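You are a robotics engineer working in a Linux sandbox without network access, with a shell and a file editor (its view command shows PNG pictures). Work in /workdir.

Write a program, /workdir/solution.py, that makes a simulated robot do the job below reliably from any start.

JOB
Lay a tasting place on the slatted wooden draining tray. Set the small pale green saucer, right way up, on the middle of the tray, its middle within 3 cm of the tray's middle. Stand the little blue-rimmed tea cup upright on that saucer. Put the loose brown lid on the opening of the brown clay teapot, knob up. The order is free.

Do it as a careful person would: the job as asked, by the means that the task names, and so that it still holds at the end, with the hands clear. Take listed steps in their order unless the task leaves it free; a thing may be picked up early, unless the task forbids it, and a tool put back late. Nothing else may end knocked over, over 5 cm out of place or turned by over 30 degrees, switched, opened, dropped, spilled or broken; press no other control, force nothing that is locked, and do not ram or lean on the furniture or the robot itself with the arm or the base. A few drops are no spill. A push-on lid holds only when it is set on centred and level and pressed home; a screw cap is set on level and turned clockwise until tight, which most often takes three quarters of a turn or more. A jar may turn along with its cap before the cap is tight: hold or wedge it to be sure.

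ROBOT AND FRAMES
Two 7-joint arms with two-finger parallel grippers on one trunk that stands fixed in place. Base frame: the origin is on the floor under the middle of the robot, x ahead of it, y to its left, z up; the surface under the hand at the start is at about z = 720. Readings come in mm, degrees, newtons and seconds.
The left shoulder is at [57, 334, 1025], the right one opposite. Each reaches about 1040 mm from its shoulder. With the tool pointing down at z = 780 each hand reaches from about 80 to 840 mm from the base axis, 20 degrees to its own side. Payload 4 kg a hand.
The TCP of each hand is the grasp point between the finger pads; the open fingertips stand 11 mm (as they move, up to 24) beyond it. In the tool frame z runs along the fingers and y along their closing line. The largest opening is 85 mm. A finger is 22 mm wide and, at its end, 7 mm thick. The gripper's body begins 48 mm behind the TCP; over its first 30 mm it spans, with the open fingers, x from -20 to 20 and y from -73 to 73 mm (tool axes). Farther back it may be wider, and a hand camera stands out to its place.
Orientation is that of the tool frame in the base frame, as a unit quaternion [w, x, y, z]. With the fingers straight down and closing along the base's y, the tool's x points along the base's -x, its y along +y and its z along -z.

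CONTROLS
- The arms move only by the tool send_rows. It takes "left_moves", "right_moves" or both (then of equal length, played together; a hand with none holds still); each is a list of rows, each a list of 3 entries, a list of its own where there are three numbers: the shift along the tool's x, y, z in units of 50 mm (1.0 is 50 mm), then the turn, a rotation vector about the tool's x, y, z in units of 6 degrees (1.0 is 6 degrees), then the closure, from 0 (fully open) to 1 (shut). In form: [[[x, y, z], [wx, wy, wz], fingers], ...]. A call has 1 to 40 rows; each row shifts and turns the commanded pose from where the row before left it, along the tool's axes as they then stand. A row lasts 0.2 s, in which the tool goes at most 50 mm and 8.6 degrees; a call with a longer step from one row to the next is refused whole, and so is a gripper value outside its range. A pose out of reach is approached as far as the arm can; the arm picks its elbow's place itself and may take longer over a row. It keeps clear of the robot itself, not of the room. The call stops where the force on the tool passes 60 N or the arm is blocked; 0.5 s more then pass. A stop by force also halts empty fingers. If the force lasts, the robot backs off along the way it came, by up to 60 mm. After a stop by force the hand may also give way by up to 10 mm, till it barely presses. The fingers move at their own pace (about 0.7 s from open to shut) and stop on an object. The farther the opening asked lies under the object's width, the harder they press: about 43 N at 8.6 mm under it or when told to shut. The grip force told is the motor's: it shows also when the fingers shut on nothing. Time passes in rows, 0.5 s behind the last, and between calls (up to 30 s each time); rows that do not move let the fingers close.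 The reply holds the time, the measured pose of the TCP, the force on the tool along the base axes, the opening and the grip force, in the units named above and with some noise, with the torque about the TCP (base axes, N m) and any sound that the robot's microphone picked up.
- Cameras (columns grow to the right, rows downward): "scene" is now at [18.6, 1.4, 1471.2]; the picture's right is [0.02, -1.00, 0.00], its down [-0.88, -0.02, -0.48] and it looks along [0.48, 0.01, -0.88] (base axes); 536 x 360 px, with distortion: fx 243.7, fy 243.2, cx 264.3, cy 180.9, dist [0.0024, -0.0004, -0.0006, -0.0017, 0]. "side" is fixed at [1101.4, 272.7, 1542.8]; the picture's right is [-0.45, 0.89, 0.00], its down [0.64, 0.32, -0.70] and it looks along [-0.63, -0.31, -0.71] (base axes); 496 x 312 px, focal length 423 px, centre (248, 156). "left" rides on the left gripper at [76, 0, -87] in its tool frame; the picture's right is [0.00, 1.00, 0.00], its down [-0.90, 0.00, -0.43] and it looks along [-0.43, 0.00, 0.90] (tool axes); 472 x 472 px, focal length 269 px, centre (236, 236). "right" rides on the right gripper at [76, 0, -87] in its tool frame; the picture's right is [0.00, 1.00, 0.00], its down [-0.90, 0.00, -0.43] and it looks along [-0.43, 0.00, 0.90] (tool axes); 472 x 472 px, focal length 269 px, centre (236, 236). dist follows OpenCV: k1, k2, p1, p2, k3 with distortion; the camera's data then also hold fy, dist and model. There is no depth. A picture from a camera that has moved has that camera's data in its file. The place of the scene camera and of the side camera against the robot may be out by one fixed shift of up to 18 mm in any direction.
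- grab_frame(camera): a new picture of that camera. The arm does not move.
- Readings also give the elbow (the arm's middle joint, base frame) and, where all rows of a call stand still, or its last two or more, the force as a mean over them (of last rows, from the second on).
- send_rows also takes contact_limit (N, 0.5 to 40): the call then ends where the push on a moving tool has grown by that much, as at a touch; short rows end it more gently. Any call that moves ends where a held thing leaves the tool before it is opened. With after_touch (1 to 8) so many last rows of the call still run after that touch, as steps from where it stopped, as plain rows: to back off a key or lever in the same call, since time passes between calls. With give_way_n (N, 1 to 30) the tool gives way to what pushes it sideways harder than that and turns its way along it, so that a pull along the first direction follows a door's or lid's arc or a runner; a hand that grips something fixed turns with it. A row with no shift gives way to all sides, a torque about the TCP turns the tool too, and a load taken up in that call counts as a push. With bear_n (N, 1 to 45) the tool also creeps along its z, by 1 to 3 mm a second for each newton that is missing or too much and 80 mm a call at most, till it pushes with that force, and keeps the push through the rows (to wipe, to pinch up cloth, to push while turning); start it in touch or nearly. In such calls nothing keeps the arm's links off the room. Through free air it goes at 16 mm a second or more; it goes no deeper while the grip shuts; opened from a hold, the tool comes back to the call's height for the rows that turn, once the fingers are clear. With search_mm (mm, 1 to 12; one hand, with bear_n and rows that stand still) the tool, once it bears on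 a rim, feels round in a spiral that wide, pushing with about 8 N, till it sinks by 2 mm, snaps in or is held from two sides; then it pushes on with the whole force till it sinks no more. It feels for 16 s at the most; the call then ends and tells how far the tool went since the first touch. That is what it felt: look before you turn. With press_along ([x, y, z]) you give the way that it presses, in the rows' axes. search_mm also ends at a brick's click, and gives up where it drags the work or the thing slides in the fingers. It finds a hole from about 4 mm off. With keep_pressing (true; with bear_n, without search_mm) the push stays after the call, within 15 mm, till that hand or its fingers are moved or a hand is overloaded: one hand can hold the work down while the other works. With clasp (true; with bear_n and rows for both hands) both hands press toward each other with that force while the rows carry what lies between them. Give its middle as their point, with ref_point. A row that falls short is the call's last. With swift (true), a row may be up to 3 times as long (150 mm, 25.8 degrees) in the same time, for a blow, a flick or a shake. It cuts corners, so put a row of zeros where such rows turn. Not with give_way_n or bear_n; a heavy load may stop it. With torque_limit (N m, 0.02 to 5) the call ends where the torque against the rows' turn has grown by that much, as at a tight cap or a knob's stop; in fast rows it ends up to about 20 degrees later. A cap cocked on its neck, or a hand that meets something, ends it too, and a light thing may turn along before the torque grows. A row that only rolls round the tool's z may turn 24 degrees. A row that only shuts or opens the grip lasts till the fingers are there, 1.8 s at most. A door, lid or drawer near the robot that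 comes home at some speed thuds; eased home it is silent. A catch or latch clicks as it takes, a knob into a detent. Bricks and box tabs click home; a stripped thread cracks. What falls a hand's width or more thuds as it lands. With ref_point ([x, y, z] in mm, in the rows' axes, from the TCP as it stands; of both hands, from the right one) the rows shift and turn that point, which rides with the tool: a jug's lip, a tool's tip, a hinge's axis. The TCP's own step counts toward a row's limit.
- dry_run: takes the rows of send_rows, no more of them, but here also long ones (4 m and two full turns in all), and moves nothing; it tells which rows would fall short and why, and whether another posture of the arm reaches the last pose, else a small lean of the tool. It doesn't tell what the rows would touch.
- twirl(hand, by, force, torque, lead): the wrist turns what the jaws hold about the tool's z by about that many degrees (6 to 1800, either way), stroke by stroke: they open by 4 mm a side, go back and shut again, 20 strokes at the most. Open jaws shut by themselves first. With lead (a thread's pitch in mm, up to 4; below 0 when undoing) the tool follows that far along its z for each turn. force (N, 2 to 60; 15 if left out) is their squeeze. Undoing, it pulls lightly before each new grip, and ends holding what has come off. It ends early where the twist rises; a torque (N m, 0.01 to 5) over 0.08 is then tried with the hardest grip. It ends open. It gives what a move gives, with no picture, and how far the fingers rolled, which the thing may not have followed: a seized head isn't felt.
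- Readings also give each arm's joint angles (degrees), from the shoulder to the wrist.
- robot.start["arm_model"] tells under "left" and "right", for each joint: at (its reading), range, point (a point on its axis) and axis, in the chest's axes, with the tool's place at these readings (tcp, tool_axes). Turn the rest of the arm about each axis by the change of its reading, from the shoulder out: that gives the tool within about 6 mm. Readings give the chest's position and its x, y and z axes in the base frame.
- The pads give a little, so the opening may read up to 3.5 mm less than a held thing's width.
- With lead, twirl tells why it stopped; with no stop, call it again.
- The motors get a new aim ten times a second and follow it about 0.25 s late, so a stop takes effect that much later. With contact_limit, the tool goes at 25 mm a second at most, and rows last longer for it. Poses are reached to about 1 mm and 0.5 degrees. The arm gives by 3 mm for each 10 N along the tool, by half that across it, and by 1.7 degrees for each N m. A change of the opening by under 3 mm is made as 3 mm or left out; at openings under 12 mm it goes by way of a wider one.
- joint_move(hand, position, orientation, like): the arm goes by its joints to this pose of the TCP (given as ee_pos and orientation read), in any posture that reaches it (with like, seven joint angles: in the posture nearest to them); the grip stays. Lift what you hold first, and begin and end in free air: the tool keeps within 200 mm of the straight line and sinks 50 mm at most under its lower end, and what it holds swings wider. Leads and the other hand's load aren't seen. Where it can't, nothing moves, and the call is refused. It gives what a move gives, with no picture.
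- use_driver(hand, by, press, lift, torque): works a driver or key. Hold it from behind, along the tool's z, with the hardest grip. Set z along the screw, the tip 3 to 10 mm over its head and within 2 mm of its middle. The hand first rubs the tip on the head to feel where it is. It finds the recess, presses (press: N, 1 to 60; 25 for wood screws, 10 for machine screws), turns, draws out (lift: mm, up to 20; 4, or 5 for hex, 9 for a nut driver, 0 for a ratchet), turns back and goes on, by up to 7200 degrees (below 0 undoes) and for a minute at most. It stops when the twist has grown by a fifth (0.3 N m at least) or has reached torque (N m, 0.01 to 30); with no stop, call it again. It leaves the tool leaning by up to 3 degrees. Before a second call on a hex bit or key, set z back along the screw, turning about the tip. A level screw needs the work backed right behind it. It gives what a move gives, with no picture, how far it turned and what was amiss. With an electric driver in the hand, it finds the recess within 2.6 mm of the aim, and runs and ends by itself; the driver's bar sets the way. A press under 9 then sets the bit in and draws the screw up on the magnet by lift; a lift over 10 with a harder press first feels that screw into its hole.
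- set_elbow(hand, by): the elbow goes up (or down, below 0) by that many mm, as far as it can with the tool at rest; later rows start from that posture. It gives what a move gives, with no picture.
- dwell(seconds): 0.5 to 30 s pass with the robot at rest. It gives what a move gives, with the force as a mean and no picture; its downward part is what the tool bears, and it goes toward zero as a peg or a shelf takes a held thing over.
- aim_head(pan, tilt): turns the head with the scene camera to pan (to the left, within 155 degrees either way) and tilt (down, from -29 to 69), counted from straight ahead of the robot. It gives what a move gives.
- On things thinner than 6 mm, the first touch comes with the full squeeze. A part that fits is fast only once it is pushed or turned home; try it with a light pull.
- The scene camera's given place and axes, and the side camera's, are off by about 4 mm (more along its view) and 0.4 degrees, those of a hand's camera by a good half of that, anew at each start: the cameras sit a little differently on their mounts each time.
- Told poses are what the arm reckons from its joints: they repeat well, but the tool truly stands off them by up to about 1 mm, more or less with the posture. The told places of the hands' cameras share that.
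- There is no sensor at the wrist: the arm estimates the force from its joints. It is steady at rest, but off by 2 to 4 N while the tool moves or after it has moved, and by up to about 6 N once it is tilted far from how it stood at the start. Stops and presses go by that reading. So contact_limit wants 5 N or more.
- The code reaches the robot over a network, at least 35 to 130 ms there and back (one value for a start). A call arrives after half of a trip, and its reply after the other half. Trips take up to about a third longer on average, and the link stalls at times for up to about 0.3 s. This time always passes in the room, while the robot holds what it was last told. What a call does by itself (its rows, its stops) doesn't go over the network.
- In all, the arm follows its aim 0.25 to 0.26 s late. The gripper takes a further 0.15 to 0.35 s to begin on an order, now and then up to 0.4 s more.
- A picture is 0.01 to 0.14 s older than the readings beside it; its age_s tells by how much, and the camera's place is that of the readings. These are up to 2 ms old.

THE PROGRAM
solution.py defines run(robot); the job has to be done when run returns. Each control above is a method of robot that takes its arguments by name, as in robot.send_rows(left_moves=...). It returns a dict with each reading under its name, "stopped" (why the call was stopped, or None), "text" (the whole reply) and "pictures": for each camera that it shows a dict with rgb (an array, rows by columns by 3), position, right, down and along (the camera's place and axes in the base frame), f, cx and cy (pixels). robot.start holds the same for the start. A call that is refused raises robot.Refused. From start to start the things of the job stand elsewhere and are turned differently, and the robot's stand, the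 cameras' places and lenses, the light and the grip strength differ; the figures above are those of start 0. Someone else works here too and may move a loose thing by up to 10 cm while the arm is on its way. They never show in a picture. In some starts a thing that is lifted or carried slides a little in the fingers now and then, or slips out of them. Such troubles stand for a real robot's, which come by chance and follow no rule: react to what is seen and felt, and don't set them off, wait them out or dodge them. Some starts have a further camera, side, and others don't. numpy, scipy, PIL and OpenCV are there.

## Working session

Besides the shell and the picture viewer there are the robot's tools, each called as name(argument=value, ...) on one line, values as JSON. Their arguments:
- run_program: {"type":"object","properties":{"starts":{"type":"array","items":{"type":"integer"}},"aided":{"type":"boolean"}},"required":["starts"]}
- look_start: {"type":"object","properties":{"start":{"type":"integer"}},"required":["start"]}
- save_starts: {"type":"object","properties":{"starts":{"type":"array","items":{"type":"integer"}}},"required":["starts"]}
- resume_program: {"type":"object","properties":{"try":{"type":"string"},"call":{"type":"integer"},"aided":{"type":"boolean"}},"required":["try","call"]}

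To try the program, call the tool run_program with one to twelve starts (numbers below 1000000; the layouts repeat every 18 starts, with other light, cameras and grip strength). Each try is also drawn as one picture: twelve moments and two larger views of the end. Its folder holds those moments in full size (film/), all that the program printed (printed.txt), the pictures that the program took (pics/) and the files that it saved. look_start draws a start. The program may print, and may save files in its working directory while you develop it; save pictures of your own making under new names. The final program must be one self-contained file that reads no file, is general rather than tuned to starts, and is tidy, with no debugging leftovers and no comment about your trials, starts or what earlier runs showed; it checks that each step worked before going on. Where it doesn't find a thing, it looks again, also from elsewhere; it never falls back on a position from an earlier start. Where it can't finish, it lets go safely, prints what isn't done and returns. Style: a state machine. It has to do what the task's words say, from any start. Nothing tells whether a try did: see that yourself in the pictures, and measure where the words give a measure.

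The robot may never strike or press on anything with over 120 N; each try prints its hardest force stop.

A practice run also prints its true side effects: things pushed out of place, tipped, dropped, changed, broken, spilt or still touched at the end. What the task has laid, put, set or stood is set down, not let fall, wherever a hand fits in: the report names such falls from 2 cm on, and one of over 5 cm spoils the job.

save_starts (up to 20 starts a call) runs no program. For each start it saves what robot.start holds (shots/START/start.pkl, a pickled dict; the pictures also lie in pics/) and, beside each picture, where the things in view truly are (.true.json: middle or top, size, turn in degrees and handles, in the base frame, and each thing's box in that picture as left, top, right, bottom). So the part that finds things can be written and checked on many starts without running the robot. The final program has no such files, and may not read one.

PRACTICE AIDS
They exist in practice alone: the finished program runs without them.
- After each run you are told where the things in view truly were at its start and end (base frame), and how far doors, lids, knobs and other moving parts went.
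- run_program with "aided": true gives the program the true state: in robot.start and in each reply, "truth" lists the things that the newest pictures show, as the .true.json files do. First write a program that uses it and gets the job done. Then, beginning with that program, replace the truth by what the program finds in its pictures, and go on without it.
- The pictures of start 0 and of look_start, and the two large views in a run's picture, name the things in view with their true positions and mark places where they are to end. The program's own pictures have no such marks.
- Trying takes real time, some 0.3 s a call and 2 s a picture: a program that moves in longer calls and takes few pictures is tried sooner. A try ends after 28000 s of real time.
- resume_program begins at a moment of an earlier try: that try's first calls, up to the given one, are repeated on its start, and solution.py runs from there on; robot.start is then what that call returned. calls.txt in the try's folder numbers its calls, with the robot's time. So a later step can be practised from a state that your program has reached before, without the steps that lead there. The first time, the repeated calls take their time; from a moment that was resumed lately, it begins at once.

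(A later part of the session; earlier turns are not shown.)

```bash
cd /workdir && cat dev/p1_see.py
```

```text
"""Lays a tasting place: the lid on the teapot, the saucer on the tray, the cup on the saucer.

Lengths are in mm and angles in degrees. A thing's place is the point under its middle on which it
stands, in the base frame. A pose is a pair: the position of the TCP and the rotation of the tool.
"""
from collections import Counter, namedtuple
from enum import Enum, auto
from functools import partial
from itertools import product
from operator import attrgetter

import cv2
import numpy as np
from scipy.ndimage import gaussian_filter, minimum_filter1d
from scipy.spatial.transform import Rotation

TABLE = 720.0
TRAY_TOP = TABLE + 35.0
TRAY_HALF = np.array([140.0, 220.0])
WORKSPACE = np.array([[230.0, -700.0], [1000.0, 700.0]])

# radius, height: the level circle by which a thing is seen. spread, top: the room that it takes up.
# steps: the ways in which (red, yellow, light) can change outward across that circle.
Shape = namedtuple("Shape", "radius height spread top steps")
SHAPES = {
    "lid": Shape(35.2, 7.5, 35.0, 40.0, [(-5, -9, 0), (-5, 0, 2.5), (-6, -4, -2)]),
    "pot": Shape(30.2, 76.0, 100.0, 80.0, [(0, 0, 1)]),
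    "saucer": Shape(50.6, 11.0, 50.0, 12.0, [(3, 0, -1)]),
    "cup": Shape(30.5, 42.0, 33.0, 43.0, [(-1, -1, -1)]),
}

# A cup on its side: how far it is tilted, and the way from its place to its mouth: ahead, left and up.
LYING_TILT, LYING_MOUTH = 61.0, np.array([19.0, 0.0, 34.5])

UP = np.array([0.0, 0.0, 1.0])
TOOL_DOWN = np.diag([-1.0, 1.0, -1.0])
CAMERA = np.array([76.0, 0.0, -87.0])
CAMERA_SLANT = 25.0


# ---------------------------------------------------------------- geometry

def bearing(angle):
    """The level unit vector, or vectors, at this heading."""
    angle = np.radians(angle)
    return np.stack([np.cos(angle), np.sin(angle), 0 * angle], axis=-1)


def axes_of(heading):
    """The unit vectors ahead, to the left and up, as rows."""
    return np.array([bearing(heading), bearing(heading + 90), UP])


def heading_of(vector):
    return float(np.degrees(np.arctan2(vector[1], vector[0])))


def at(point, z):
    return np.array([point[0], point[1], z], float)


def apart(a, b):
    """The distance between two points, as seen from above."""
    return float(np.hypot(a[0] - b[0], a[1] - b[1]))


def ramp(value, zero, one):
    return np.clip((value - zero) / (one - zero), 0, 1)


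def attitude(yaw, heading=0.0, tilt=0.0):
    """The tool pointing down and turned by yaw, its fingers then swung by tilt toward heading."""
    swing = Rotation.from_rotvec(np.cross(bearing(heading), UP) * np.radians(tilt))
    return (swing * Rotation.from_euler("z", yaw, degrees=True)).as_matrix() @ TOOL_DOWN


def leaning(heading, tilt):
    """The fingers swung toward heading, closing across it, with the camera on that side."""
    return attitude(heading + 180, heading, tilt)


def tip_length(opening):
    """How far the fingertips stand beyond the TCP."""
    return np.sqrt(57.5 ** 2 - (opening / 2 - 5.5) ** 2) - 33.0


class Tray(namedtuple("Tray", "middle yaw")):
    def outside(self, point):
        """How far a point lies outside the tray's outline; below zero within it."""
        beyond = np.abs(axes_of(self.yaw)[:2] @ (point - self.middle)) - TRAY_HALF
        return float(np.linalg.norm(np.maximum(beyond, 0)) + min(beyond.max(), 0))


# ---------------------------------------------------------------- seeing

Colours = namedtuple("Colours", "red yellow light free")
Sighting = namedtuple("Sighting", "score place")
Lying = namedtuple("Lying", "score place heading")
score_of = attrgetter("score")
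TABLE_COLOUR = np.array([0.31, 0.01], np.float32)


class View:
    """A hand camera's picture, as logarithmic colour ratios that shade and glare hardly change."""

    def __init__(self, picture, pose, opening, cast):
        self.eye = np.array(picture["position"], float)
        self.axes = np.array([picture[key] for key in ("right", "down", "along")], float)
        self.focal = picture["f"]
        self.centre = np.array([picture["cx"], picture["cy"]])
        log = np.log(cv2.GaussianBlur(picture["rgb"].astype(np.float32), (0, 0), 0.8) + 6)
        red = log[..., 0] - log[..., 1]
        yellow = log[..., 1] - log[..., 2] - 0.6 * red
        self.layers = np.dstack([red, yellow, log[..., 1], self.past_fingers(red.shape, pose, opening)])
        self.cast = self.colour_cast() if cast is None else cast
        self.layers[..., :2] -= self.cast

    def past_fingers(self, size, pose, opening):
        """The mask of what the gripper doesn't hide."""
        half, tip = opening / 2, tip_length(opening)
        pad = [(half - 1, tip), (half + 8, tip), (half + 14, tip - 38), (half - 1, tip - 38)]
        links = [(half - 1, tip - 38), (half + 24, tip - 36), (85, -55), (0, -55)]
        free = np.ones(size, np.float32)
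        for part in (pad, links):
            for side in (-1, 1):
                corners = np.array([[x, side * y, z] for x in (-12.5, 12.5) for y, z in part])
                outline = self.pixels(corners @ pose[1].T + pose[0]).astype(np.int32)
                cv2.fillConvexPoly(free, cv2.convexHull(outline), 0.0)
        return free

    def colour_cast(self):
        red, yellow, _, free = np.moveaxis(self.layers, -1, 0)
        table = (free > 0) & (red > 0.12) & (np.abs(yellow) < 0.12)
        if table.mean() < 0.1:
            return np.zeros(2, np.float32)
        return np.median(self.layers[table][:, :2], axis=0) - TABLE_COLOUR

    def pixels(self, points):
        local = (points - self.eye) @ self.axes.T
        pixels = self.focal * local[..., :2] / np.maximum(local[..., 2:], 1e-3) + self.centre
        return pixels.clip(-4000, 4000).astype(np.float32)

    def onto(self, points, z):
        """Where the lines of sight through these points meet a level plane."""
        return self.eye + (points - self.eye) * (z - self.eye[2]) / (points[:, 2:] - self.eye[2])

    def sample(self, points):
        """The colours at a grid of points in the room."""
        values = cv2.remap(self.layers, self.pixels(points), None, cv2.INTER_LINEAR)
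        red, yellow, light, free = np.ascontiguousarray(np.moveaxis(values, -1, 0))
        return Colours(red, yellow, light, free > 0.99)


class Plan:
    """A view laid flat on a level plane, for trying an outline at every cell of a region at once."""

    def __init__(self, view, z, region, margin, cell):
        self.z, self.cell, self.corner = z, cell, region[0]
        self.pad = int(margin / cell) + 1
        self.size = np.ceil((region[1] - region[0]) / cell).astype(int)
        xs, ys = (low + cell * np.arange(-self.pad, n + self.pad) for low, n in zip(self.corner, self.size))
        self.colours = view.sample(np.stack(np.broadcast_arrays(xs[:, None], ys[None], z), axis=-1))

    def shifted(self, layer, offset):
        i, j = self.pad + np.rint(offset[:2] / self.cell).astype(int)
        return layer[i:i + self.size[0], j:j + self.size[1]]

    def outline_score(self, points, normals, gap, evidence, least):
        """The mean evidence along what shows of an outline, of which the share least has to show."""
        total, count = np.zeros(self.size, np.float32), np.zeros(self.size, np.float32)
        for point, normal in zip(points, normals):
            def beside(layer, outward):
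                return self.shifted(layer, point + outward * normal)
            shows = beside(self.colours.free, -gap) & beside(self.colours.free, gap)
            total += shows * evidence(beside)
            count += shows
        return total / np.maximum(count, least * len(points)) * (0.8 + 0.2 * count / len(points))

    def peaks(self, score, count, spacing):
        score = cv2.GaussianBlur(score, (0, 0), 0.6)
        for _ in range(count):
            i, j = np.unravel_index(score.argmax(), score.shape)
            yield float(score[i, j]), at(self.corner + self.cell * np.array([i, j]), self.z)
            cv2.circle(score, (int(j), int(i)), int(spacing / self.cell), 0.0, -1)


def clay(c):
    return ramp(c.yellow, 0.07, 0.15) * ramp(c.red, 0.26, 0.33) * ramp(c.light, 5.3, 5.0)


def wood(c):
    return ramp(c.yellow, 0.10, 0.18) * ramp(c.red, 0.37, 0.30) * ramp(c.red, -0.05, 0.03) * ramp(c.light, 3.9, 4.3)


def pale_green(c):
    green = ramp(c.red, 0.06, -0.02) * ramp(c.yellow, 0.02, 0.10) * ramp(c.light, 4.1, 4.5)
    overexposed = ramp(c.red, 0.14, 0.08) * ramp(c.light, 5.45, 5.54)
    return np.maximum(green, 0.8 * overexposed)


def white(c):
    return ramp(c.red, 0.20, 0.13) * ramp(c.yellow, -0.10, -0.03) * ramp(c.light, 3.9, 4.3)


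def white_within_blue(c):
    like, warmth = white(c), c.red + c.yellow
    rim = cv2.erode(warmth, np.ones((3, 3)))
    return lambda beside: beside(like, -7) * ramp(beside(warmth, -7) - beside(rim, 1), 0.03, 0.15)


def rim_evidence(kind, c):
    """What speaks for a thing's circle at a point, judged by the colours to either side of it."""
    if kind == "lid":
        like = clay(c)
        return lambda beside: ((0.7 * beside(like, -4) + 0.3 * beside(like, -14)) * (1 - beside(like, 4))
                               * ramp(beside(c.light, -14) - beside(c.light, -4), -0.7, -0.4))
    if kind == "pot":
        like = clay(c)
        return lambda beside: (ramp(beside(c.light, 4) - beside(c.light, -4), 0.15, 0.5)
                               * np.maximum(beside(like, 5), beside(like, 12)))
    if kind == "saucer":
        like = pale_green(c)
        leafy = (c.free & (c.light < 4.2) & (c.red + c.yellow > -0.1)).astype(np.float32)
        plain = ramp(cv2.blur(leafy, (33, 33)), 0.12, 0.04)
        return lambda beside: beside(like, -4) * (1 - beside(like, 5)) * beside(plain, -SHAPES[kind].radius)
    within, warmth = white_within_blue(c), c.red + c.yellow
    rim = cv2.erode(warmth, np.ones((3, 3)))
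    return lambda beside: within(beside) * ramp(beside(warmth, 8) - beside(rim, 1), 0.0, 0.1)


def trace(view, kind, middle):
    """Fits a thing's level circle to the edge near middle.

    Gives the circle's middle, at the distance that its size tells, and the share of it that fits.
    """
    rays = bearing(np.arange(0, 360, 2.0))
    steps = np.transpose(SHAPES[kind].steps)
    middle, radius = np.array(middle, float), SHAPES[kind].radius
    pixel = np.linalg.norm(middle - view.eye) / view.focal
    for reach in (7.0, max(3.5, 2.5 * pixel), 2.5 * pixel):
        radii = radius + np.arange(-reach - pixel, reach + pixel, pixel / 4)
        colours = view.sample(middle + rays[:, None] * radii[:, None])
        smooth = gaussian_filter(np.dstack(colours[:3]), (1.2, 1.5, 0), mode=("wrap", "nearest", "nearest"))
        edge = (np.gradient(smooth, axis=1) @ steps).max(axis=2).clip(1e-6)
        peak = edge.argmax(axis=1)
        shows = minimum_filter1d(colours.free.all(axis=1), 5, mode="wrap")
        rows = np.nonzero(shows & (peak > 2) & (peak < len(radii) - 3))[0]
        if len(rows) < 30:
            return middle, 0.0
        before, top, after = (edge[rows, peak[rows] + k] for k in (-1, 0, 1))
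        found = radii[peak[rows]] + pixel / 8 * (before - after) / (before - 2 * top + after - 1e-9)
        design = np.column_stack([rays[rows, :2], np.ones(len(rows))])
        fit = np.array([0, 0, radius])
        for scale in (reach, reach / 2, pixel, pixel / 2, pixel / 2):
            weight = np.minimum(top, np.median(top)) / (1 + ((found - design @ fit) / scale) ** 2)
            fit = np.linalg.lstsq(design * weight[:, None], found * weight, rcond=None)[0]
        middle[:2] += fit[:2]
        radius = fit[2]
    fitting = np.abs(found - design @ fit) < max(0.8 * pixel, 0.6)
    return view.eye + (middle - view.eye) * SHAPES[kind].radius / radius, fitting.sum() / len(rays)


def around(point, span):
    return np.array([point[:2] - span, point[:2] + span])


def see_round(view, kind, floor, region=WORKSPACE):
    """All that passes for a round thing standing at about that height, the likeliest first."""
    shape = SHAPES[kind]
    plan = Plan(view, floor + shape.height, region, shape.radius + 16, 2.0)
    rays = bearing(np.arange(0, 360, 11.25))
    score = plan.outline_score(shape.radius * rays, rays, 4, rim_evidence(kind, plan.colours), 0.5)
    sightings = []
    for likeness, guess in plan.peaks(score, 3, shape.radius):
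        if likeness > 0.3:
            middle, share = trace(view, kind, guess)
            misfit = abs(middle[2] - guess[2]) / (view.eye[2] - guess[2])
            merit = likeness * ramp(share, 0.1, 0.6) * ramp(misfit, 0.2, 0.1)
            sightings.append(Sighting(float(merit), middle - shape.height * UP))
    return sorted(sightings, key=score_of, reverse=True)


def see_tray(view):
    """The best fit of the tray's outline, and how well it fits."""
    plan = Plan(view, TRAY_TOP, WORKSPACE, 300, 5.0)
    like = cv2.GaussianBlur(cv2.morphologyEx(wood(plan.colours), cv2.MORPH_CLOSE, np.ones((3, 3))), (0, 0), 1.0)
    best = (0.0, None)
    for yaw in range(-90, 90, 3):
        points, normals = [], []
        for side in range(4):
            normal, along = bearing(yaw + 90 * side), bearing(yaw + 90 * side + 90)
            for share in np.linspace(-0.9, 0.9, 8):
                points.append(TRAY_HALF[side % 2] * normal + share * TRAY_HALF[1 - side % 2] * along)
                normals.append(normal)
        score = plan.outline_score(points, normals, 8, lambda beside: beside(like, -8) * (1 - beside(like, 8)), 0.6)
        merit, middle = next(plan.peaks(score, 1, 0))
        if merit > best[0]:
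            best = (merit, Tray(middle, yaw))
    return best


def see_lying_cup(view, floor, region=WORKSPACE):
    """A cup on its side, by its blue wall and the slanting circle of its white mouth."""
    z, radius = floor + LYING_MOUTH[2], SHAPES["cup"].radius
    plan = Plan(view, z, region, 20, 3.0)
    c = plan.colours
    blue = ramp(c.red + c.yellow, -0.1, -0.25) * ramp(c.light, 3.0, 3.4) * c.free
    mass, wall = next(plan.peaks(plan.shifted(cv2.GaussianBlur(blue, (0, 0), 3), UP), 1, 0))
    best = Lying(0.0, None, None)
    if mass < 0.3:
        return best
    plan = Plan(view, z, around(wall, 45), 80, 1.0)
    evidence = white_within_blue(plan.colours)
    for heading in range(0, 360, 6):
        near = wall + 25 * bearing(heading)
        rays = bearing(np.arange(0, 360, 15.0)) @ attitude(0, heading, -LYING_TILT).T
        rim, beyond = (view.onto(near + length * rays, z) - near for length in (radius, radius + 1))
        score, mouth = next(plan.peaks(plan.outline_score(rim, beyond - rim, 4, evidence, 0.8), 1, 0))
        if score > best.score and apart(mouth, near) < 20:
            best = Lying(score, at(mouth - LYING_MOUTH @ axes_of(heading), floor), heading)
    return best


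def disc(middle, radius):
    """A grid of points on a level disc, by heading and then by distance from the middle."""
    return middle + bearing(np.arange(0, 360, 5.0))[:, None] * np.arange(4.0, radius)[:, None]


def saucer_shows(view, place):
    """Whether something pale fills the place where the saucer's top should be, as far as the tray lets it show."""
    c = view.sample(disc(place + SHAPES["saucer"].height * UP, 36))
    shows = c.free & (wood(c) < 0.3)
    return shows.mean() > 0.3 and ((c.red < 0.14) & (c.light > 4.3))[shows].mean() > 0.85


def mouth_is_covered(view, pot):
    """Whether the pot's opening shows clay all over, with no dark gap."""
    c = view.sample(disc(pot + SHAPES["pot"].height * UP, 46))
    shoulder = np.median(c.light[:, -10:])
    return c.free.mean() > 0.8 and clay(c)[c.free].mean() > 0.5 and (c.light[c.free] < shoulder - 0.7).mean() < 0.01


def is_bare(view, points):
    """Which of these points show the table itself, and not a thing on it or the floor beyond its edge."""
    c = view.sample(points[None])
    return ((c.yellow < 0.1) & ((c.red > 0.15) | (c.light > 4.8)) | ~c.free)[0]
```

```bash
cd /workdir && sed -n 1,420p dev/p2_act.py
```

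```text
# ---------------------------------------------------------------- moving

OPEN = 85.0
FREE_AIR = TABLE + 165.0
EASY_POSTURE = [-22.0, 2.0, 5.0, 107.0, -8.0, 57.0, 31.0]


class Setback(Exception):
    """A step did not work out."""


class Hand:
    """One arm with its gripper and camera."""

    def __init__(self, robot, readings, name):
        self.robot, self.readings, self.name = robot, readings, name
        self.side = 1 if name == "left" else -1
        self.shoulder = np.array([57.0, 334.0 * self.side, 1025.0])
        self.rest = (np.array([420.0, 470.0 * self.side, 1040.0]), leaning(0, 15))
        self.opening = OPEN
        self.cast = None

    @property
    def pos(self):
        return np.array(self.readings[self.name + "_ee_pos"], float)

    @property
    def rot(self):
        w, x, y, z = self.readings[self.name + "_orientation"]
        return Rotation.from_quat([x, y, z, w]).as_matrix()

    @property
    def width(self):
        return self.readings[self.name + "_width"]

    def is_at(self, pose, slack=4.0):
        turn = np.degrees(Rotation.from_matrix(self.rot.T @ pose[1]).magnitude())
        return np.linalg.norm(self.pos - pose[0]) < slack and turn < 0.6 * slack

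    def swing_and_yaw(self, rot):
        """Splits a rotation into a swing and a yaw, the yaw unwound as this wrist can turn."""
        axis = np.cross(-UP, rot[:, 2])
        sine = np.linalg.norm(axis)
        swing = axis * (np.arctan2(sine, -rot[2, 2]) / sine if sine > 1e-9 else 1.0)
        yaw = heading_of((Rotation.from_rotvec(-swing).as_matrix() @ rot @ TOOL_DOWN)[:, 0])
        middle = 150 * self.side
        return swing, (yaw - middle + 180) % 360 - 180 + middle

    def waypoints(self, poses, step, turn):
        points = []
        for (start, rot0), (end, rot1) in zip([(self.pos, self.rot), *poses], poses):
            (swing0, yaw0), (swing1, yaw1) = self.swing_and_yaw(rot0), self.swing_and_yaw(rot1)
            angle = np.hypot(np.degrees(np.linalg.norm(swing1 - swing0)), yaw1 - yaw0)
            count = int(np.ceil(max(np.linalg.norm(end - start) / step, angle / turn, 1)))
            for share in np.arange(1, count + 1) / count:
                swing = Rotation.from_rotvec(swing0 + share * (swing1 - swing0)).as_matrix()
                points.append((start + share * (end - start), swing @ attitude(yaw0 + share * (yaw1 - yaw0))))
        return points

    def moves(self, points):
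        """The rows that lead through these poses, as an argument for send_rows or dry_run."""
        rows = []
        for (start, rot0), (end, rot1) in zip([(self.pos, self.rot), *points], points):
            shift = rot0.T @ (end - start) / 50
            turn = np.degrees(Rotation.from_matrix(rot0.T @ rot1).as_rotvec()) / 6
            rows.append([shift.tolist(), turn.tolist(), 1 - self.opening / OPEN])
        return {self.name + "_moves": rows}

    def go(self, *poses, step=40.0, turn=7.0, **limits):
        """Moves through the poses, and tells whether the hand got to the last, as near as a springy arm may."""
        points = self.waypoints(poses, step, turn)
        for first in range(0, len(points), 40):
            part = points[first:first + 40]
            self.readings.update(self.robot.send_rows(**self.moves(part), **limits))
            if self.readings["stopped"] or not self.is_at(part[-1], 12):
                return False
        return True

    def hindrance(self):
        return Setback(self.readings["stopped"] or f"the {self.name} hand cannot reach that far")

    def move(self, *poses, **options):
        """Moves through the poses, and makes sure of the last."""
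        for way in (poses, poses[-1:]):
            if not self.go(*way, **options):
                break
            if self.is_at(poses[-1]):
                return
        raise self.hindrance()

    def touch(self, pose):
        """Feels its way toward a pose, and tells whether it met something on the way."""
        if self.go(pose, step=2.0, contact_limit=6):
            return not self.is_at(pose)
        if "force" not in (self.readings["stopped"] or ""):
            raise self.hindrance()
        return True

    def grip(self, opening):
        self.opening = opening
        self.readings.update(self.robot.send_rows(**self.moves([(self.pos, self.rot)] * 2)))

    def raised(self, z):
        return at(self.pos, max(self.pos[2], z)), self.rot

    def unwind(self):
        """Goes to the resting pose by the joints, so that the arm is in an easy posture again."""
        self.go(self.raised(FREE_AIR + 60), step=25)
        x, y, z, w = Rotation.from_matrix(self.rest[1]).as_quat().tolist()
        self.readings.update(self.robot.joint_move(
            hand=self.name, position=self.rest[0].tolist(), orientation=[w, x, y, z], like=EASY_POSTURE))

    def fly(self, pose):
        """Takes the empty hand to a pose by way of free air."""
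        over = (at(pose[0], max(pose[0][2], FREE_AIR)), pose[1])
        try:
            self.move(self.raised(FREE_AIR), over, pose)
        except Setback:
            self.unwind()
            self.move(over, pose)

    def park(self):
        if not self.is_at(self.rest, 20):
            self.fly(self.rest)

    def strain(self, pose):
        """Zero where the wrist is at an easy distance from the shoulder, rising steeply toward the limits."""
        reach = np.linalg.norm(pose[0] - 309.5 * pose[1][:, 2] - self.shoulder)
        excess = max(0, (400 - reach) / 110, (reach - 660) / 55)
        return excess + 4 * max(0, excess - 0.6)

    def can_reach(self, *poses):
        try:
            return "fall short" not in self.robot.dry_run(**self.moves(self.waypoints(poses, 150, 30)[:40]))["text"]
        except self.robot.Refused:
            return False

    def view(self):
        picture = self.robot.grab_frame(camera=self.name)["pictures"][self.name]
        view = View(picture, (self.pos, self.rot), min(self.width, OPEN), self.cast)
        self.cast = view.cast
        return view


SCOOP_TILT, SCOOP_OPENING, SCOOP_RADIUS = 50.0, 20.0, 40.0
LID_SEAT, LID_PLUG, CUP_SEAT = 69.0, 7.0, 12.0


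class Grasp(namedtuple("Grasp", "hand roll tilt tcp")):
    """A way to hold a thing. tcp leads from the thing's place to the TCP: ahead, left and up."""

    def pose(self, place, heading, back=0.0, up=0.0):
        tcp = place + (self.tcp + [-back, 0, up]) @ axes_of(heading)
        return tcp, attitude(heading + self.roll, heading, self.tilt)

    def heading(self, rot):
        return self.hand.swing_and_yaw(rot)[1] - self.roll

    def way(self, start, heading, end, end_heading, count):
        """Places and headings along a straight carry, turning the way that the wrist can."""
        turns = [self.heading(self.pose(start, angle)[1]) for angle in (heading, end_heading)]
        return list(zip(np.linspace(start, end, count), np.linspace(*turns, count)))

    def held_place(self):
        """Where the held thing is, with the hand as it now stands."""
        return self.hand.pos - self.tcp @ axes_of(self.heading(self.hand.rot))

    def holding(self, place):
        """The same grasp, for a thing that is at this place with the hand as it now stands."""
        return self._replace(tcp=axes_of(self.heading(self.hand.rot)) @ (self.hand.pos - place))


def lid_grasps(hand):
    """By the knob, with the fingertips just clear of the dome. Each grasp comes with its cost."""
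    for tilt in (0, 12, 24):
        past_knob = (9 - 11 * np.sin(np.radians(tilt))) / np.cos(np.radians(tilt))
        yield tilt / 30, Grasp(hand, 180, tilt, 35 * UP - (tip_length(18) - past_knob) * leaning(0, tilt)[:, 2])


def saucer_grasps(hand):
    """By the rim, as the saucer is wider than the gripper opens: one finger over it and one under it."""
    for roll in (-90, 90):
        rot = attitude(roll, 0, SCOOP_TILT)
        lower_tip = np.array([0, -np.sign(rot[2, 1]) * (SCOOP_OPENING / 2 + 7), tip_length(SCOOP_OPENING)])
        yield 0.1 * (roll * hand.side < 0), Grasp(hand, roll, SCOOP_TILT, -SCOOP_RADIUS * bearing(0) - rot @ lower_tip)


def sliding_grasps(hand):
    """The fingertips pressed on the saucer's top."""
    for tilt in (0, 15, 30):
        tips = tip_length(SCOOP_OPENING) * leaning(0, tilt)[:, 2]
        yield tilt / 30, Grasp(hand, 180, tilt, SHAPES["saucer"].height * UP - tips)


def cup_grasps(hand):
    """Across the rim."""
    for tilt in (25, 15, 35):
        yield abs(tilt - 25) / 50, Grasp(hand, 180, tilt, 40 * UP)


# opening: of the fingers as they come. widths: what they read when they hold the thing.
# sag: how far the held thing hangs down.
Handling = namedtuple("Handling", "grasps opening widths sag")
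HANDLING = {
    "lid": Handling(lid_grasps, 45.0, (14, 25), 0.0),
    "saucer": Handling(saucer_grasps, SCOOP_OPENING, (2.5, 15), 45.0),
    "cup": Handling(cup_grasps, OPEN, (50, 72), 0.0),
}


def gripper_balls(opening):
    """Balls (x, y, z, radius) in the tool frame that cover the gripper and its camera."""
    finger = ((opening / 2 + 3, tip_length(opening) - 10, 12), (opening / 2 + 10, -20, 16), (50, -60, 25))
    fingers = [(0, side * y, z, radius) for side in (-1, 1) for y, z, radius in finger]
    return np.array([*fingers, (0, 0, -110, 50), (0, 0, -190, 55), (*CAMERA, 35)])


# ---------------------------------------------------------------- the job

class State(Enum):
    SURVEY = auto()
    DECIDE = auto()
    PICK_LID = auto()
    SEAT_LID = auto()
    PICK_SAUCER = auto()
    LAY_SAUCER = auto()
    PICK_CUP = auto()
    CLEAR_CUP = auto()
    RIGHT_CUP = auto()
    STAND_CUP = auto()
    RECOVER = auto()
    REVIEW = auto()
    FINISH = auto()
    END = auto()


Step = namedtuple("Step", "first_state aim")
STEPS = {
    "lid": Step(State.PICK_LID, "the lid on the teapot"),
    "saucer": Step(State.PICK_SAUCER, "the saucer on the middle of the tray"),
    "cup": Step(State.PICK_CUP, "the cup on the saucer"),
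}
AFTER_SETBACK = {State.RECOVER: State.DECIDE, State.REVIEW: State.FINISH, State.FINISH: State.END}
MOST_TRIES = 8
SAUCER_SLACK, CUP_SLACK, LID_SLACK = 22.0, 9.0, 2.0
LOOK_BACK = 67.0
MOUTH_OFFSET = 0.8  # The pot's opening shows that much farther ahead than it is.

# Over where the camera stands to look over the table, in two rounds.
STATIONS = [[(600, -100), (400, -250), (400, 250)],
            [(620, 300), (460, 470), (360, 30), (460, -470), (660, -300)]]

Load = namedtuple("Load", "kind grasp origin heading goal_heading")


class Job:
    """The state machine: each state is a method that does its part and returns the next state."""

    def __init__(self, robot):
        self.robot = robot
        readings = dict(robot.start)
        self.left, self.right = Hand(robot, readings, "left"), Hand(robot, readings, "right")
        self.hand = self.right
        self.tray = None
        self.where = {}
        self.cup_home = None
        self.lying = None
        self.load = None
        self.scoop_headings = []
        self.fallen = set()
        self.done = set()
        self.tries = Counter()

    def run(self):
        state = State.SURVEY
        while state is not State.END:
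            try:
                state = getattr(self, state.name.lower())()
            except (Setback, self.robot.Refused) as setback:
                print(f"{state.name}: {setback}")
                state = AFTER_SETBACK.get(state, State.RECOVER)
        for kind, step in STEPS.items():
            if kind not in self.done:
                print(f"Not done: {step.aim}.")

    # ---- looking

    def use(self, hand):
        """Makes room for this hand to work."""
        (self.left if hand is self.right else self.right).park()
        self.hand = hand
        return hand

    def look_down(self, spot, z):
        """A view from height z, as straight above the spot as an arm reaches."""
        options = []
        for hand in (self.left, self.right):
            for heading in range(-60, 61, 30):
                for back in (0, 60, 120):
                    rot = leaning(heading, CAMERA_SLANT)
                    pose = (at(spot, z) - back * bearing(heading) - rot @ CAMERA, rot)
                    cost = (hand.strain(pose) + abs(heading) / 60 + back / 60
                            - spot[1] * hand.side / 1000 - 0.3 * (hand is self.hand))
                    options.append((cost, hand, pose))
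        _, hand, pose = min(options, key=lambda option: option[0])
        self.use(hand).opening = OPEN
        hand.fly(pose)
        return hand.view()

    def floor_at(self, point, kind=None):
        """The height of what a thing of that kind would stand on at this point."""
        saucer = self.where.get("saucer")
        if kind == "cup" and saucer is not None and apart(point, saucer) < 45:
            return self.floor_at(saucer) + CUP_SEAT
        return TRAY_TOP if self.tray and self.tray.outside(point) < 12 else TABLE

    def spot(self, kind, views, region=WORKSPACE, ruled_out=()):
        """Notes where a thing stands if one of the views shows it; what is in easy reach comes first."""
        ruled_out = [(other, 40) for other in ruled_out]
        if kind == "lid" and "pot" in self.where:
            ruled_out.append((self.where["pot"], 75))
        floors = {TABLE, TRAY_TOP, self.floor_at(self.where.get("saucer", UP), kind)}
        best = Sighting(0.0, None)
        for view, floor in product(views, floors):
            for score, place in see_round(view, kind, floor, region):
                if (score > 0.4 and floor == self.floor_at(place, kind)
                        and all(apart(place, other) > radius for other, radius in ruled_out)):
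                    best = max(best, Sighting(score * ramp(place[0], 1200, 650), at(place, floor)), key=score_of)
        if kind == "cup":
            self.lying = self.spot_lying_cup(views, floors, region) if best.score < 0.45 else None
            if self.lying:
                best = Sighting(self.lying.score, self.lying.place)
        if best.score:
            self.where[kind] = best.place
        return best.score > 0

    def spot_lying_cup(self, views, floors, region):
        fits = [see_lying_cup(view, floor, region) for view, floor in product(views, floors)]
        fits = [fit for fit in fits if fit.score > 0.4 and fit.place[2] == self.floor_at(fit.place, "cup")]
        return max(fits, key=score_of, default=None)

    def spot_tray(self, views):
        score, tray = max(map(see_tray, views), key=lambda fit: fit[0])
        self.tray = tray if score > 0.55 else None

    def search(self, kinds, ruled_out=()):
        """Looks over the table, from more and more stations, till the tray and these things have shown."""
        for stations in STATIONS:
            views = [self.look_down(station, TABLE + 430) for station in stations]
            if not self.tray:
                self.spot_tray(views)
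            kinds = [kind for kind in kinds if not self.spot(kind, views, ruled_out=ruled_out)]
            if self.tray and not kinds:
                return

    def locate(self, kind):
        """Finds a thing from above, where it was last seen or else by a search; gives that view."""
        ruled_out = []
        for _ in range(4):
            if kind not in self.where:
                self.search([kind], ruled_out)
            if kind not in self.where:
                break
            last = self.where.pop(kind)
            view = self.look_down(last, last[2] + 300)
            if not self.spot(kind, [view], around(last, 220)):
                ruled_out.append(last)
            elif apart(self.where[kind], last) < 40:
                return view
        raise Setback(f"the {kind} is not to be seen")

    def locate_tray(self):
        """Finds the tray with all of it in view; gives that view."""
        for _ in range(3):
            if not self.tray:
                self.search([])
            if not self.tray:
                break
            last = self.tray.middle
            view = self.look_down(last - [125, 0, 0], TRAY_TOP + 390)
            self.spot_tray([view])
            if self.tray and apart(self.tray.middle, last) < 40:
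                return view
        raise Setback("the tray is not to be seen")

    def measure(self, view, kind, expected, within):
        """The place of a thing that should show near the expected one."""
        for score, place in see_round(view, kind, expected[2], around(expected, within + 10)):
            if score > 0.2 and apart(place, expected) < within:
                return place
        raise Setback(f"the {kind} is not where it was")

    def lid_is_on(self):
        pot = self.where["pot"]
        return mouth_is_covered(self.look_down(pot, pot[2] + 310), pot)

    def saucer_is_on(self):
        view = self.locate_tray()
        return (self.spot("saucer", [view], around(self.tray.middle, 120))
                and apart(self.where["saucer"], self.tray.middle) < SAUCER_SLACK)

    def cup_is_on(self):
        last = self.where["saucer"]
        view = self.look_down(last, last[2] + 280)
        return (all([self.spot(kind, [view], around(last, 120)) for kind in ("saucer", "cup")])
                and not self.lying and apart(self.where["cup"], self.where["saucer"]) < CUP_SLACK)

    def verify(self, kind):
        """Looks whether a step of the job holds. A thing that fell has to be set down anew, wherever it lies."""
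        self.done.discard(kind)
        if kind not in self.fallen and getattr(self, kind + "_is_on")():
            self.done.add(kind)
        return kind in self.done

    # ---- planning

    def room(self, point, floor, ignored):
        """How far a point is from the nearest known thing that rises above that floor."""
```

```bash
cd /workdir && sed -n 420,810p dev/p2_act.py
```

```text
        """How far a point is from the nearest known thing that rises above that floor."""
        things = [(apart(point, place) - SHAPES[kind].spread, place[2] + SHAPES[kind].top)
                  for kind, place in self.where.items() if kind not in ignored]
        if self.tray and floor == TABLE:
            things.append((self.tray.outside(point), TRAY_TOP))
        return min((np.hypot(max(aside, 0), max(point[2] - top, 0)) for aside, top in things), default=np.inf)

    def crowding(self, pose, opening, ignored):
        """Zero where the gripper has room at this pose, over one where it would touch something."""
        gap = min(self.room(pose[0] + pose[1] @ offset, self.floor_at(pose[0]), ignored) - radius
                  for *offset, radius in gripper_balls(opening))
        return max(0, 30 - gap) / 20

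    def clear_spot(self, kind, view, margin):
        """The nearest place on the table or the tray, as it may be, with that much free ground round a thing."""
        place, spread = at(self.where[kind], self.floor_at(self.where[kind])), SHAPES[kind].spread
        rays = bearing(np.arange(0, 360, 15.0))

        def lack(spot):
            room = self.room(spot, place[2], [kind])
            if place[2] == TRAY_TOP:
                return max(0, margin - min(room, -self.tray.outside(spot)))
            ring = spot + (spread + 5) * rays
            cluttered = ~is_bare(view, ring) & (np.linalg.norm(ring - place, axis=1) > spread + 15)
            return max(0, margin - room) + 5 * cluttered.sum()

        spots = [place + distance * ray for distance in range(0, 101, 10) for ray in rays]
        return min(spots, key=lambda spot: lack(spot) + 0.4 * apart(spot, place))

    def scoop_drawback(self, view, grasp, heading):
        """The cost of a scoop: it wants even ground behind the saucer, and room ahead to stand it up."""
        place, ahead = self.where["saucer"], bearing(heading)
        track = place - np.arange(55.0, 85.0, 3.0)[:, None] * ahead
        if place[2] == TABLE:
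            uneven = 1 - is_bare(view, track).mean()
        else:
            overhang = max(self.tray.outside(point) for point in (track[-1], place + 60 * ahead))
            uneven = ramp(overhang, -15, 10) + 0.3 * abs(ahead @ bearing(self.tray.yaw))
        standing = place + np.array([[60, -38, 10], [68, 0, 10], [60, 38, 10]]) @ axes_of(heading)
        cramped = sum(ramp(self.room(point, place[2], ["saucer"]), 10, 0) for point in standing)
        regrip = (place + 30 * ahead + 116 * UP, attitude(heading + grasp.roll))
        repeats = sum(ahead @ bearing(old) > 0.93 for old in self.scoop_headings)
        return 2 * (uneven + cramped) + grasp.hand.strain(regrip) + 0.3 * repeats

    def headings(self, kind, grasp, place, ignored):
        """The headings at which the hand might hold the thing at this place, each with its cost."""
        hand = grasp.hand
        direct = heading_of(place - hand.shoulder)
        for turn in range(-120, 121, 15):
            low, high = grasp.pose(place, direct + turn), grasp.pose(place, direct + turn, 30, 70)
            cost = max(hand.strain(low), hand.strain(high)) + self.crowding(low, HANDLING[kind].opening, ignored)
            yield cost + abs(turn) / 150, direct + turn

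    def choose_load(self, kind, goal, ignored=(), grasps=None, drawback=lambda grasp, heading: 0.0):
        """The easiest hand, grasp and headings with which the thing can be taken to its goal."""
        place, options = self.where[kind], []
        for hand in (self.left, self.right):
            for grasp_cost, grasp in (grasps or HANDLING[kind].grasps)(hand):
                starts = [(cost + drawback(grasp, heading), heading)
                          for cost, heading in self.headings(kind, grasp, place, [kind, *ignored])]
                ends = self.headings(kind, grasp, goal, [kind, *ignored])
                for (cost, heading), (goal_cost, goal_heading) in product(sorted(starts)[:5], sorted(ends)[:9]):
                    way = grasp.way(place, heading, goal, goal_heading, 5)
                    poses = [grasp.pose(*stage, up=60) for stage in way]
                    cost += (grasp_cost + goal_cost + max(map(hand.strain, poses[1:-1]))
                             + abs(way[-1][1] - way[0][1]) / 600 + 0.1 * (hand is not self.hand))
                    options.append((cost, Load(kind, grasp, place, heading, goal_heading), poses))
        for _, load, poses in sorted(options, key=lambda option: option[0])[:40]:
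            pose = load.grasp.pose
            if self.use(load.grasp.hand).can_reach(pose(place, load.heading, 50, 130), pose(place, load.heading),
                                                   *poses, pose(goal, load.goal_heading)):
                return load
        raise Setback(f"no hand can take the {kind} to its goal")

    # ---- handling

    def holds(self, kind):
        least, most = HANDLING[kind].widths
        return self.hand.opening == 0 and least < self.hand.width < most

    def check_hold(self, kind):
        if not self.holds(kind):
            raise Setback(f"the {kind} is not in the fingers")

    def take_from_above(self, load):
        """Looks from a step away, brings the fingers round the thing, looks again and grips it."""
        kind, grasp, heading, hand = load.kind, load.grasp, load.heading, self.hand
        hand.opening = OPEN
        hand.fly(grasp.pose(load.origin, heading, LOOK_BACK, 65))
        place = at(self.measure(hand.view(), kind, load.origin, 12), load.origin[2])
        hand.opening = HANDLING[kind].opening
        hand.move(grasp.pose(place, heading, up=55), step=15)
        hand.move(grasp.pose(place, heading), step=5, contact_limit=10)
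        self.measure(hand.view(), kind, place, 7)
        hand.grip(0)
        self.check_hold(kind)
        self.load = load._replace(grasp=grasp.holding(place), origin=place)

    def carry(self, end, heading):
        """Lifts the load and takes it to a place in the air, low over all that is in the way."""
        kind, grasp, hand = self.load.kind, self.load.grasp, self.hand
        start, poses = grasp.held_place(), []
        for point, angle in grasp.way(start, grasp.heading(hand.rot), end, heading, 2 + int(apart(start, end) / 25)):
            tops = [place[2] + SHAPES[other].top for other, place in self.where.items()
                    if other != kind and apart(point, place) < SHAPES[other].spread + 80]
            z = max([TRAY_TOP, *tops]) + 18 + HANDLING[kind].sag
            poses.append(grasp.pose(at(point, z), angle))
        try:
            hand.move(poses[0], step=10)
            hand.move(*poses[1:-1], grasp.pose(end, heading), step=30, turn=6)
        finally:
            self.where[kind] = at(grasp.held_place(), self.floor_at(grasp.held_place(), kind))
        self.check_hold(kind)

    def bring_near(self, goal, height):
        """Holds the load just short of the thing that it is to go on, and finds that thing past it."""
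        heading = self.load.goal_heading
        for _ in range(3):
            last = self.where[goal]
            self.carry(last + height * UP - LOOK_BACK * bearing(heading), heading)
            view = self.hand.view()
            if not self.spot(goal, [view], around(last, 160)):
                break
            if apart(self.where[goal], last) < 8:
                return view
        raise Setback(f"the {goal} is not where it was")

    def lower(self, place, heading, hover):
        """Lowers the load till it touches, and tells how far above the place that was."""
        grasp, hand = self.load.grasp, self.hand
        above = grasp.pose(place, heading, up=hover)
        hand.move(hand.raised(above[0][2]), (at(above[0], max(above[0][2], hand.pos[2])), above[1]), above, step=12)
        touched = hand.touch(grasp.pose(place, heading, up=-10))
        self.check_hold(self.load.kind)
        if not touched:
            raise Setback(f"nothing is under the {self.load.kind}")
        return grasp.held_place()[2] - place[2]

    def let_go(self):
        """Opens the fingers on a load that stands on something, and draws them clear."""
        (kind, grasp, *_), hand, self.load = self.load, self.hand, None
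        self.where[kind] = place = grasp.held_place()
        self.fallen.discard(kind)
        heading = grasp.heading(hand.rot)
        hand.grip(HANDLING[kind].opening)
        if kind == "saucer":
            place = at(place, self.floor_at(place))
            hand.move(grasp.pose(place, heading, 5, 2), grasp.pose(place, heading, 35, 2), step=6)
        hand.move(hand.raised(hand.pos[2] + 60), step=15)

    def slide_saucer(self, view):
        """Slides the saucer away from the tray's edge, where there is no room to scoop it up."""
        place, end = self.where["saucer"], self.clear_spot("saucer", view, 105)
        _, grasp, _, heading, _ = self.choose_load("saucer", end, grasps=sliding_grasps)
        hand = self.hand
        hand.opening = SCOOP_OPENING
        hand.fly(grasp.pose(place, heading, up=40))
        if hand.touch(grasp.pose(place, heading, up=-9)):
            hand.go((hand.pos + end - place, hand.rot), step=6, bear_n=7)
            self.where["saucer"] = end
        hand.move(hand.raised(hand.pos[2] + 50), step=15)

    def deepen_grip(self):
        """Stands the pinched saucer on its far rim, and slides the fingers farther down over it."""
        grasp, heading, hand = self.load.grasp, self.load.heading, self.hand
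        far_rim = np.array([0, 18 * np.sign(hand.rot[2, 1]), 115.5])
        foot = at(hand.pos + hand.rot @ far_rim, grasp.held_place()[2])

        def standing(tilt, up, deeper=0.0):
            rot = attitude(heading + grasp.roll, heading, tilt)
            return foot + up * UP - rot @ (far_rim - [0, 0, deeper]), rot

        rising = [standing(50, -5), standing(40, -3), standing(30, -1), standing(15, 0), standing(0, 1)]
        if not hand.can_reach(*rising):
            return
        hand.move(*rising, step=14, turn=5)
        self.check_hold("saucer")
        hand.touch(standing(0, -10))
        up = hand.pos[2] - standing(0, 0)[0][2]
        hand.grip(14)
        hand.go(standing(0, up, 18), step=4, contact_limit=10)
        hand.grip(0)
        self.check_hold("saucer")
        hand.move(standing(0, up + 10, 18), standing(25, up + 12, 18), standing(50, up + 15, 18), step=10, turn=5)

    # ---- the states

    def survey(self):
        for hand in (self.left, self.right):
            hand.unwind()
        self.search(["pot", "lid", "saucer", "cup"])
        return State.DECIDE

    def decide(self):
        for kind, step in STEPS.items():
            if kind in self.done or self.tries[kind] >= MOST_TRIES or (kind == "cup" and "saucer" not in self.done):
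                continue
            self.tries[kind] += 1
            return step.first_state
        return State.REVIEW

    def pick_lid(self):
        if "pot" not in self.where or self.tries["lid"] > 1:
            self.locate("pot")
        self.locate("lid")
        self.take_from_above(self.choose_load("lid", self.where["pot"] + LID_SEAT * UP, ["pot"]))
        return State.SEAT_LID

    def seat_lid(self):
        heading = self.load.goal_heading
        self.remeasure_lid(self.bring_near("pot", LID_SEAT + 38))
        seat = self.where["pot"] + LID_SEAT * UP - MOUTH_OFFSET * bearing(heading)
        if self.lower(seat, heading, 16) > LID_SLACK:
            self.feel_for_seat(seat, heading)
        self.let_go()
        self.verify("lid")
        return State.DECIDE

    def remeasure_lid(self, view):
        """Takes in how the closing fingers have moved the lid sideways."""
        grasp, rise = self.load.grasp, SHAPES["lid"].height * UP
        middle, share = trace(view, "lid", grasp.held_place() + rise)
        if share < 0.25:
            raise Setback("the lid hangs askew")
        sideways = grasp.holding(middle - rise).tcp[1]
        self.load = self.load._replace(grasp=grasp._replace(tcp=np.array([grasp.tcp[0], sideways, grasp.tcp[2]])))

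    def feel_for_seat(self, seat, heading):
        """Feels how high the lid rests on the rim, then taps round, downhill, till it sinks by its plug's depth."""
        for turn in (0, 30, 0):
            seated = self.lower(seat + 11 * bearing(heading + 90), heading, 20) - LID_PLUG
            spots, gaps = [seat, *(seat + 2.3 * bearing(turn + np.arange(0, 360, 60.0)))], []
            for spot in spots:
                gaps.append(self.lower(spot, heading, seated + LID_PLUG + 5))
                if gaps[-1] < seated + LID_SLACK:
                    return
            seat = spots[np.argmin(gaps)]
        raise Setback("the lid does not sink into the opening")

    def pick_saucer(self):
        if self.verify("saucer"):
            return State.DECIDE
        if self.cup_home is not None and "cup" in self.where and self.floor_at(self.where["cup"]) == TRAY_TOP:
            return State.CLEAR_CUP
        view = self.locate("saucer")
        if abs(self.tray.outside(self.where["saucer"])) < 60:
            self.slide_saucer(view)
            view = self.locate("saucer")
        load = self.choose_load("saucer", self.tray.middle, drawback=partial(self.scoop_drawback, view))
        self.scoop_headings.append(load.heading)
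        hand, place = self.hand, load.origin

        def pose(back, up):
            return load.grasp.pose(place, load.heading, back, up)

        hand.opening = SCOOP_OPENING
        hand.fly(pose(35, 70))
        hand.move(pose(25, 18), step=20)
        touched = hand.touch(pose(25, -12))
        level = hand.pos[2] - pose(0, 0)[0][2]
        if not touched or level > 3:
            raise Setback("the fingertip does not meet the table beside the saucer")
        hand.move(pose(25, level + 0.5))
        if not saucer_shows(hand.view(), place):
            raise Setback("the saucer is not where it was")
        if not hand.go(pose(-5, level + 0.3), step=3, contact_limit=15):
            hand.move(hand.raised(hand.pos[2] + 1.5))
            hand.go(pose(-5, level + 1), step=3, contact_limit=15)
        hand.grip(0)
        self.check_hold("saucer")
        self.load = load
        self.deepen_grip()
        return State.LAY_SAUCER

    def lay_saucer(self):
        goal, heading = self.tray.middle, self.load.goal_heading
        self.carry(goal + 60 * UP, heading)
        self.hand.touch(self.load.grasp.pose(goal, heading, up=2))
        self.let_go()
        self.verify("saucer")
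        return State.DECIDE

    def pick_cup(self):
        self.locate("cup")
        if self.lying:
            return State.RIGHT_CUP
        self.take_from_above(self.choose_load("cup", self.where["saucer"] + CUP_SEAT * UP, ["saucer"]))
        if self.load.origin[2] == TABLE:
            self.cup_home = self.load.origin
        return State.STAND_CUP

    def clear_cup(self):
        """Takes the cup off the tray again, as the saucer has to be laid anew."""
        self.done.discard("cup")
        self.locate("cup")
        if self.lying:
            return State.RIGHT_CUP
        self.take_from_above(self.choose_load("cup", self.cup_home, ["saucer"]))
        self.carry(self.cup_home + 30 * UP, self.load.goal_heading)
        self.lower(self.cup_home, self.load.goal_heading, 12)
        self.let_go()
        return State.DECIDE

    def right_cup(self):
        """Grips a cup that has fallen on its side across its rim, turns it up about that grip and sets it down."""
        last = self.lying.place
        view = self.look_down(last + 50 * bearing(self.lying.heading), last[2] + 270)
        if not self.spot("cup", [view], around(last, 60)) or not self.lying:
            raise Setback("the cup is not where it was")
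        _, place, heading = self.lying
        mouth, end, options = place + LYING_MOUTH @ axes_of(heading), self.clear_spot("cup", view, 45), []
        for hand, (roll, tilt) in product((self.left, self.right), ((180, 45), (180, 35), (0, 25), (0, 15))):
            grasp = Grasp(hand, roll, tilt, 40 * UP)
            poses = [(mouth - 2 * bearing(heading), attitude(heading + roll, heading, tilt - LYING_TILT)),
                     grasp.pose(at(mouth, place[2]), heading, up=20), grasp.pose(end, heading)]
            cost = sum(hand.strain(pose) + self.crowding(pose, OPEN, ["cup", "saucer"]) for pose in poses)
            options.append((cost + 0.1 * (hand is not self.hand), grasp, poses))
        for _, grasp, (lying, upright, standing) in sorted(options, key=lambda option: option[0]):
            hand = self.use(grasp.hand)
            if hand.can_reach((at(mouth, FREE_AIR), lying[1]), lying, upright, standing):
                break
        else:
            raise Setback("no hand can stand the cup up")
        hand.opening = OPEN
        hand.fly((lying[0] + 55 * UP, lying[1]))
        hand.go(lying, step=5, contact_limit=10)
        if hand.pos[2] > mouth[2] + 15:
            raise Setback("the fingers do not get round the cup")
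        hand.grip(0)
        self.check_hold("cup")
        self.load = Load("cup", grasp, end, heading, heading)
        hand.move((upright[0], lying[1]), upright, step=10, turn=5)
        self.lower(end, heading, 15)
        self.let_go()
        return State.DECIDE

    def stand_cup(self):
        laid, heading = self.where["saucer"], self.load.goal_heading
        self.done.discard("saucer")
        view = self.bring_near("saucer", CUP_SEAT + 30)
        if apart(self.where["saucer"], laid) > 15:
            raise Setback("the saucer has been moved")
        self.done.add("saucer")
        held = self.load.grasp.held_place()
        self.load = self.load._replace(grasp=self.load.grasp.holding(at(self.measure(view, "cup", held, 12), held[2])))
        seat = self.where["saucer"] + CUP_SEAT * UP
        if self.lower(seat, heading, 12) > 6:
            raise Setback("the cup meets something above the saucer")
        self.let_go()
        self.verify("cup")
        return State.DECIDE

    def recover(self):
        """Puts back what the hand still holds, and takes the hand up out of the way."""
        hand, load = self.hand, self.load
        if load and self.holds(load.kind):
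            try:
                self.carry(load.origin + (30 + HANDLING[load.kind].sag) * UP, load.heading)
            except Setback as setback:
                print(f"{State.RECOVER.name}: {setback}")
        if load and self.holds(load.kind):
            place = load.grasp.held_place()
            hand.touch(load.grasp.pose(at(place, self.floor_at(place, load.kind)), load.grasp.heading(hand.rot), up=-6))
            self.let_go()
        elif load:
            self.fallen.add(load.kind)
        self.load = None
        if hand.opening == 0:
            hand.grip(min(OPEN, hand.width + 20))
        hand.go((hand.pos - 40 * hand.rot[:, 2], hand.rot), step=10)
        return State.DECIDE

    def review(self):
        lapsed = [kind for kind in STEPS if kind in self.done and not self.verify(kind)]
        return State.DECIDE if lapsed else State.FINISH

    def finish(self):
        for hand in (self.left, self.right):
            hand.park()
        return State.END


def run(robot):
    Job(robot).run()
```

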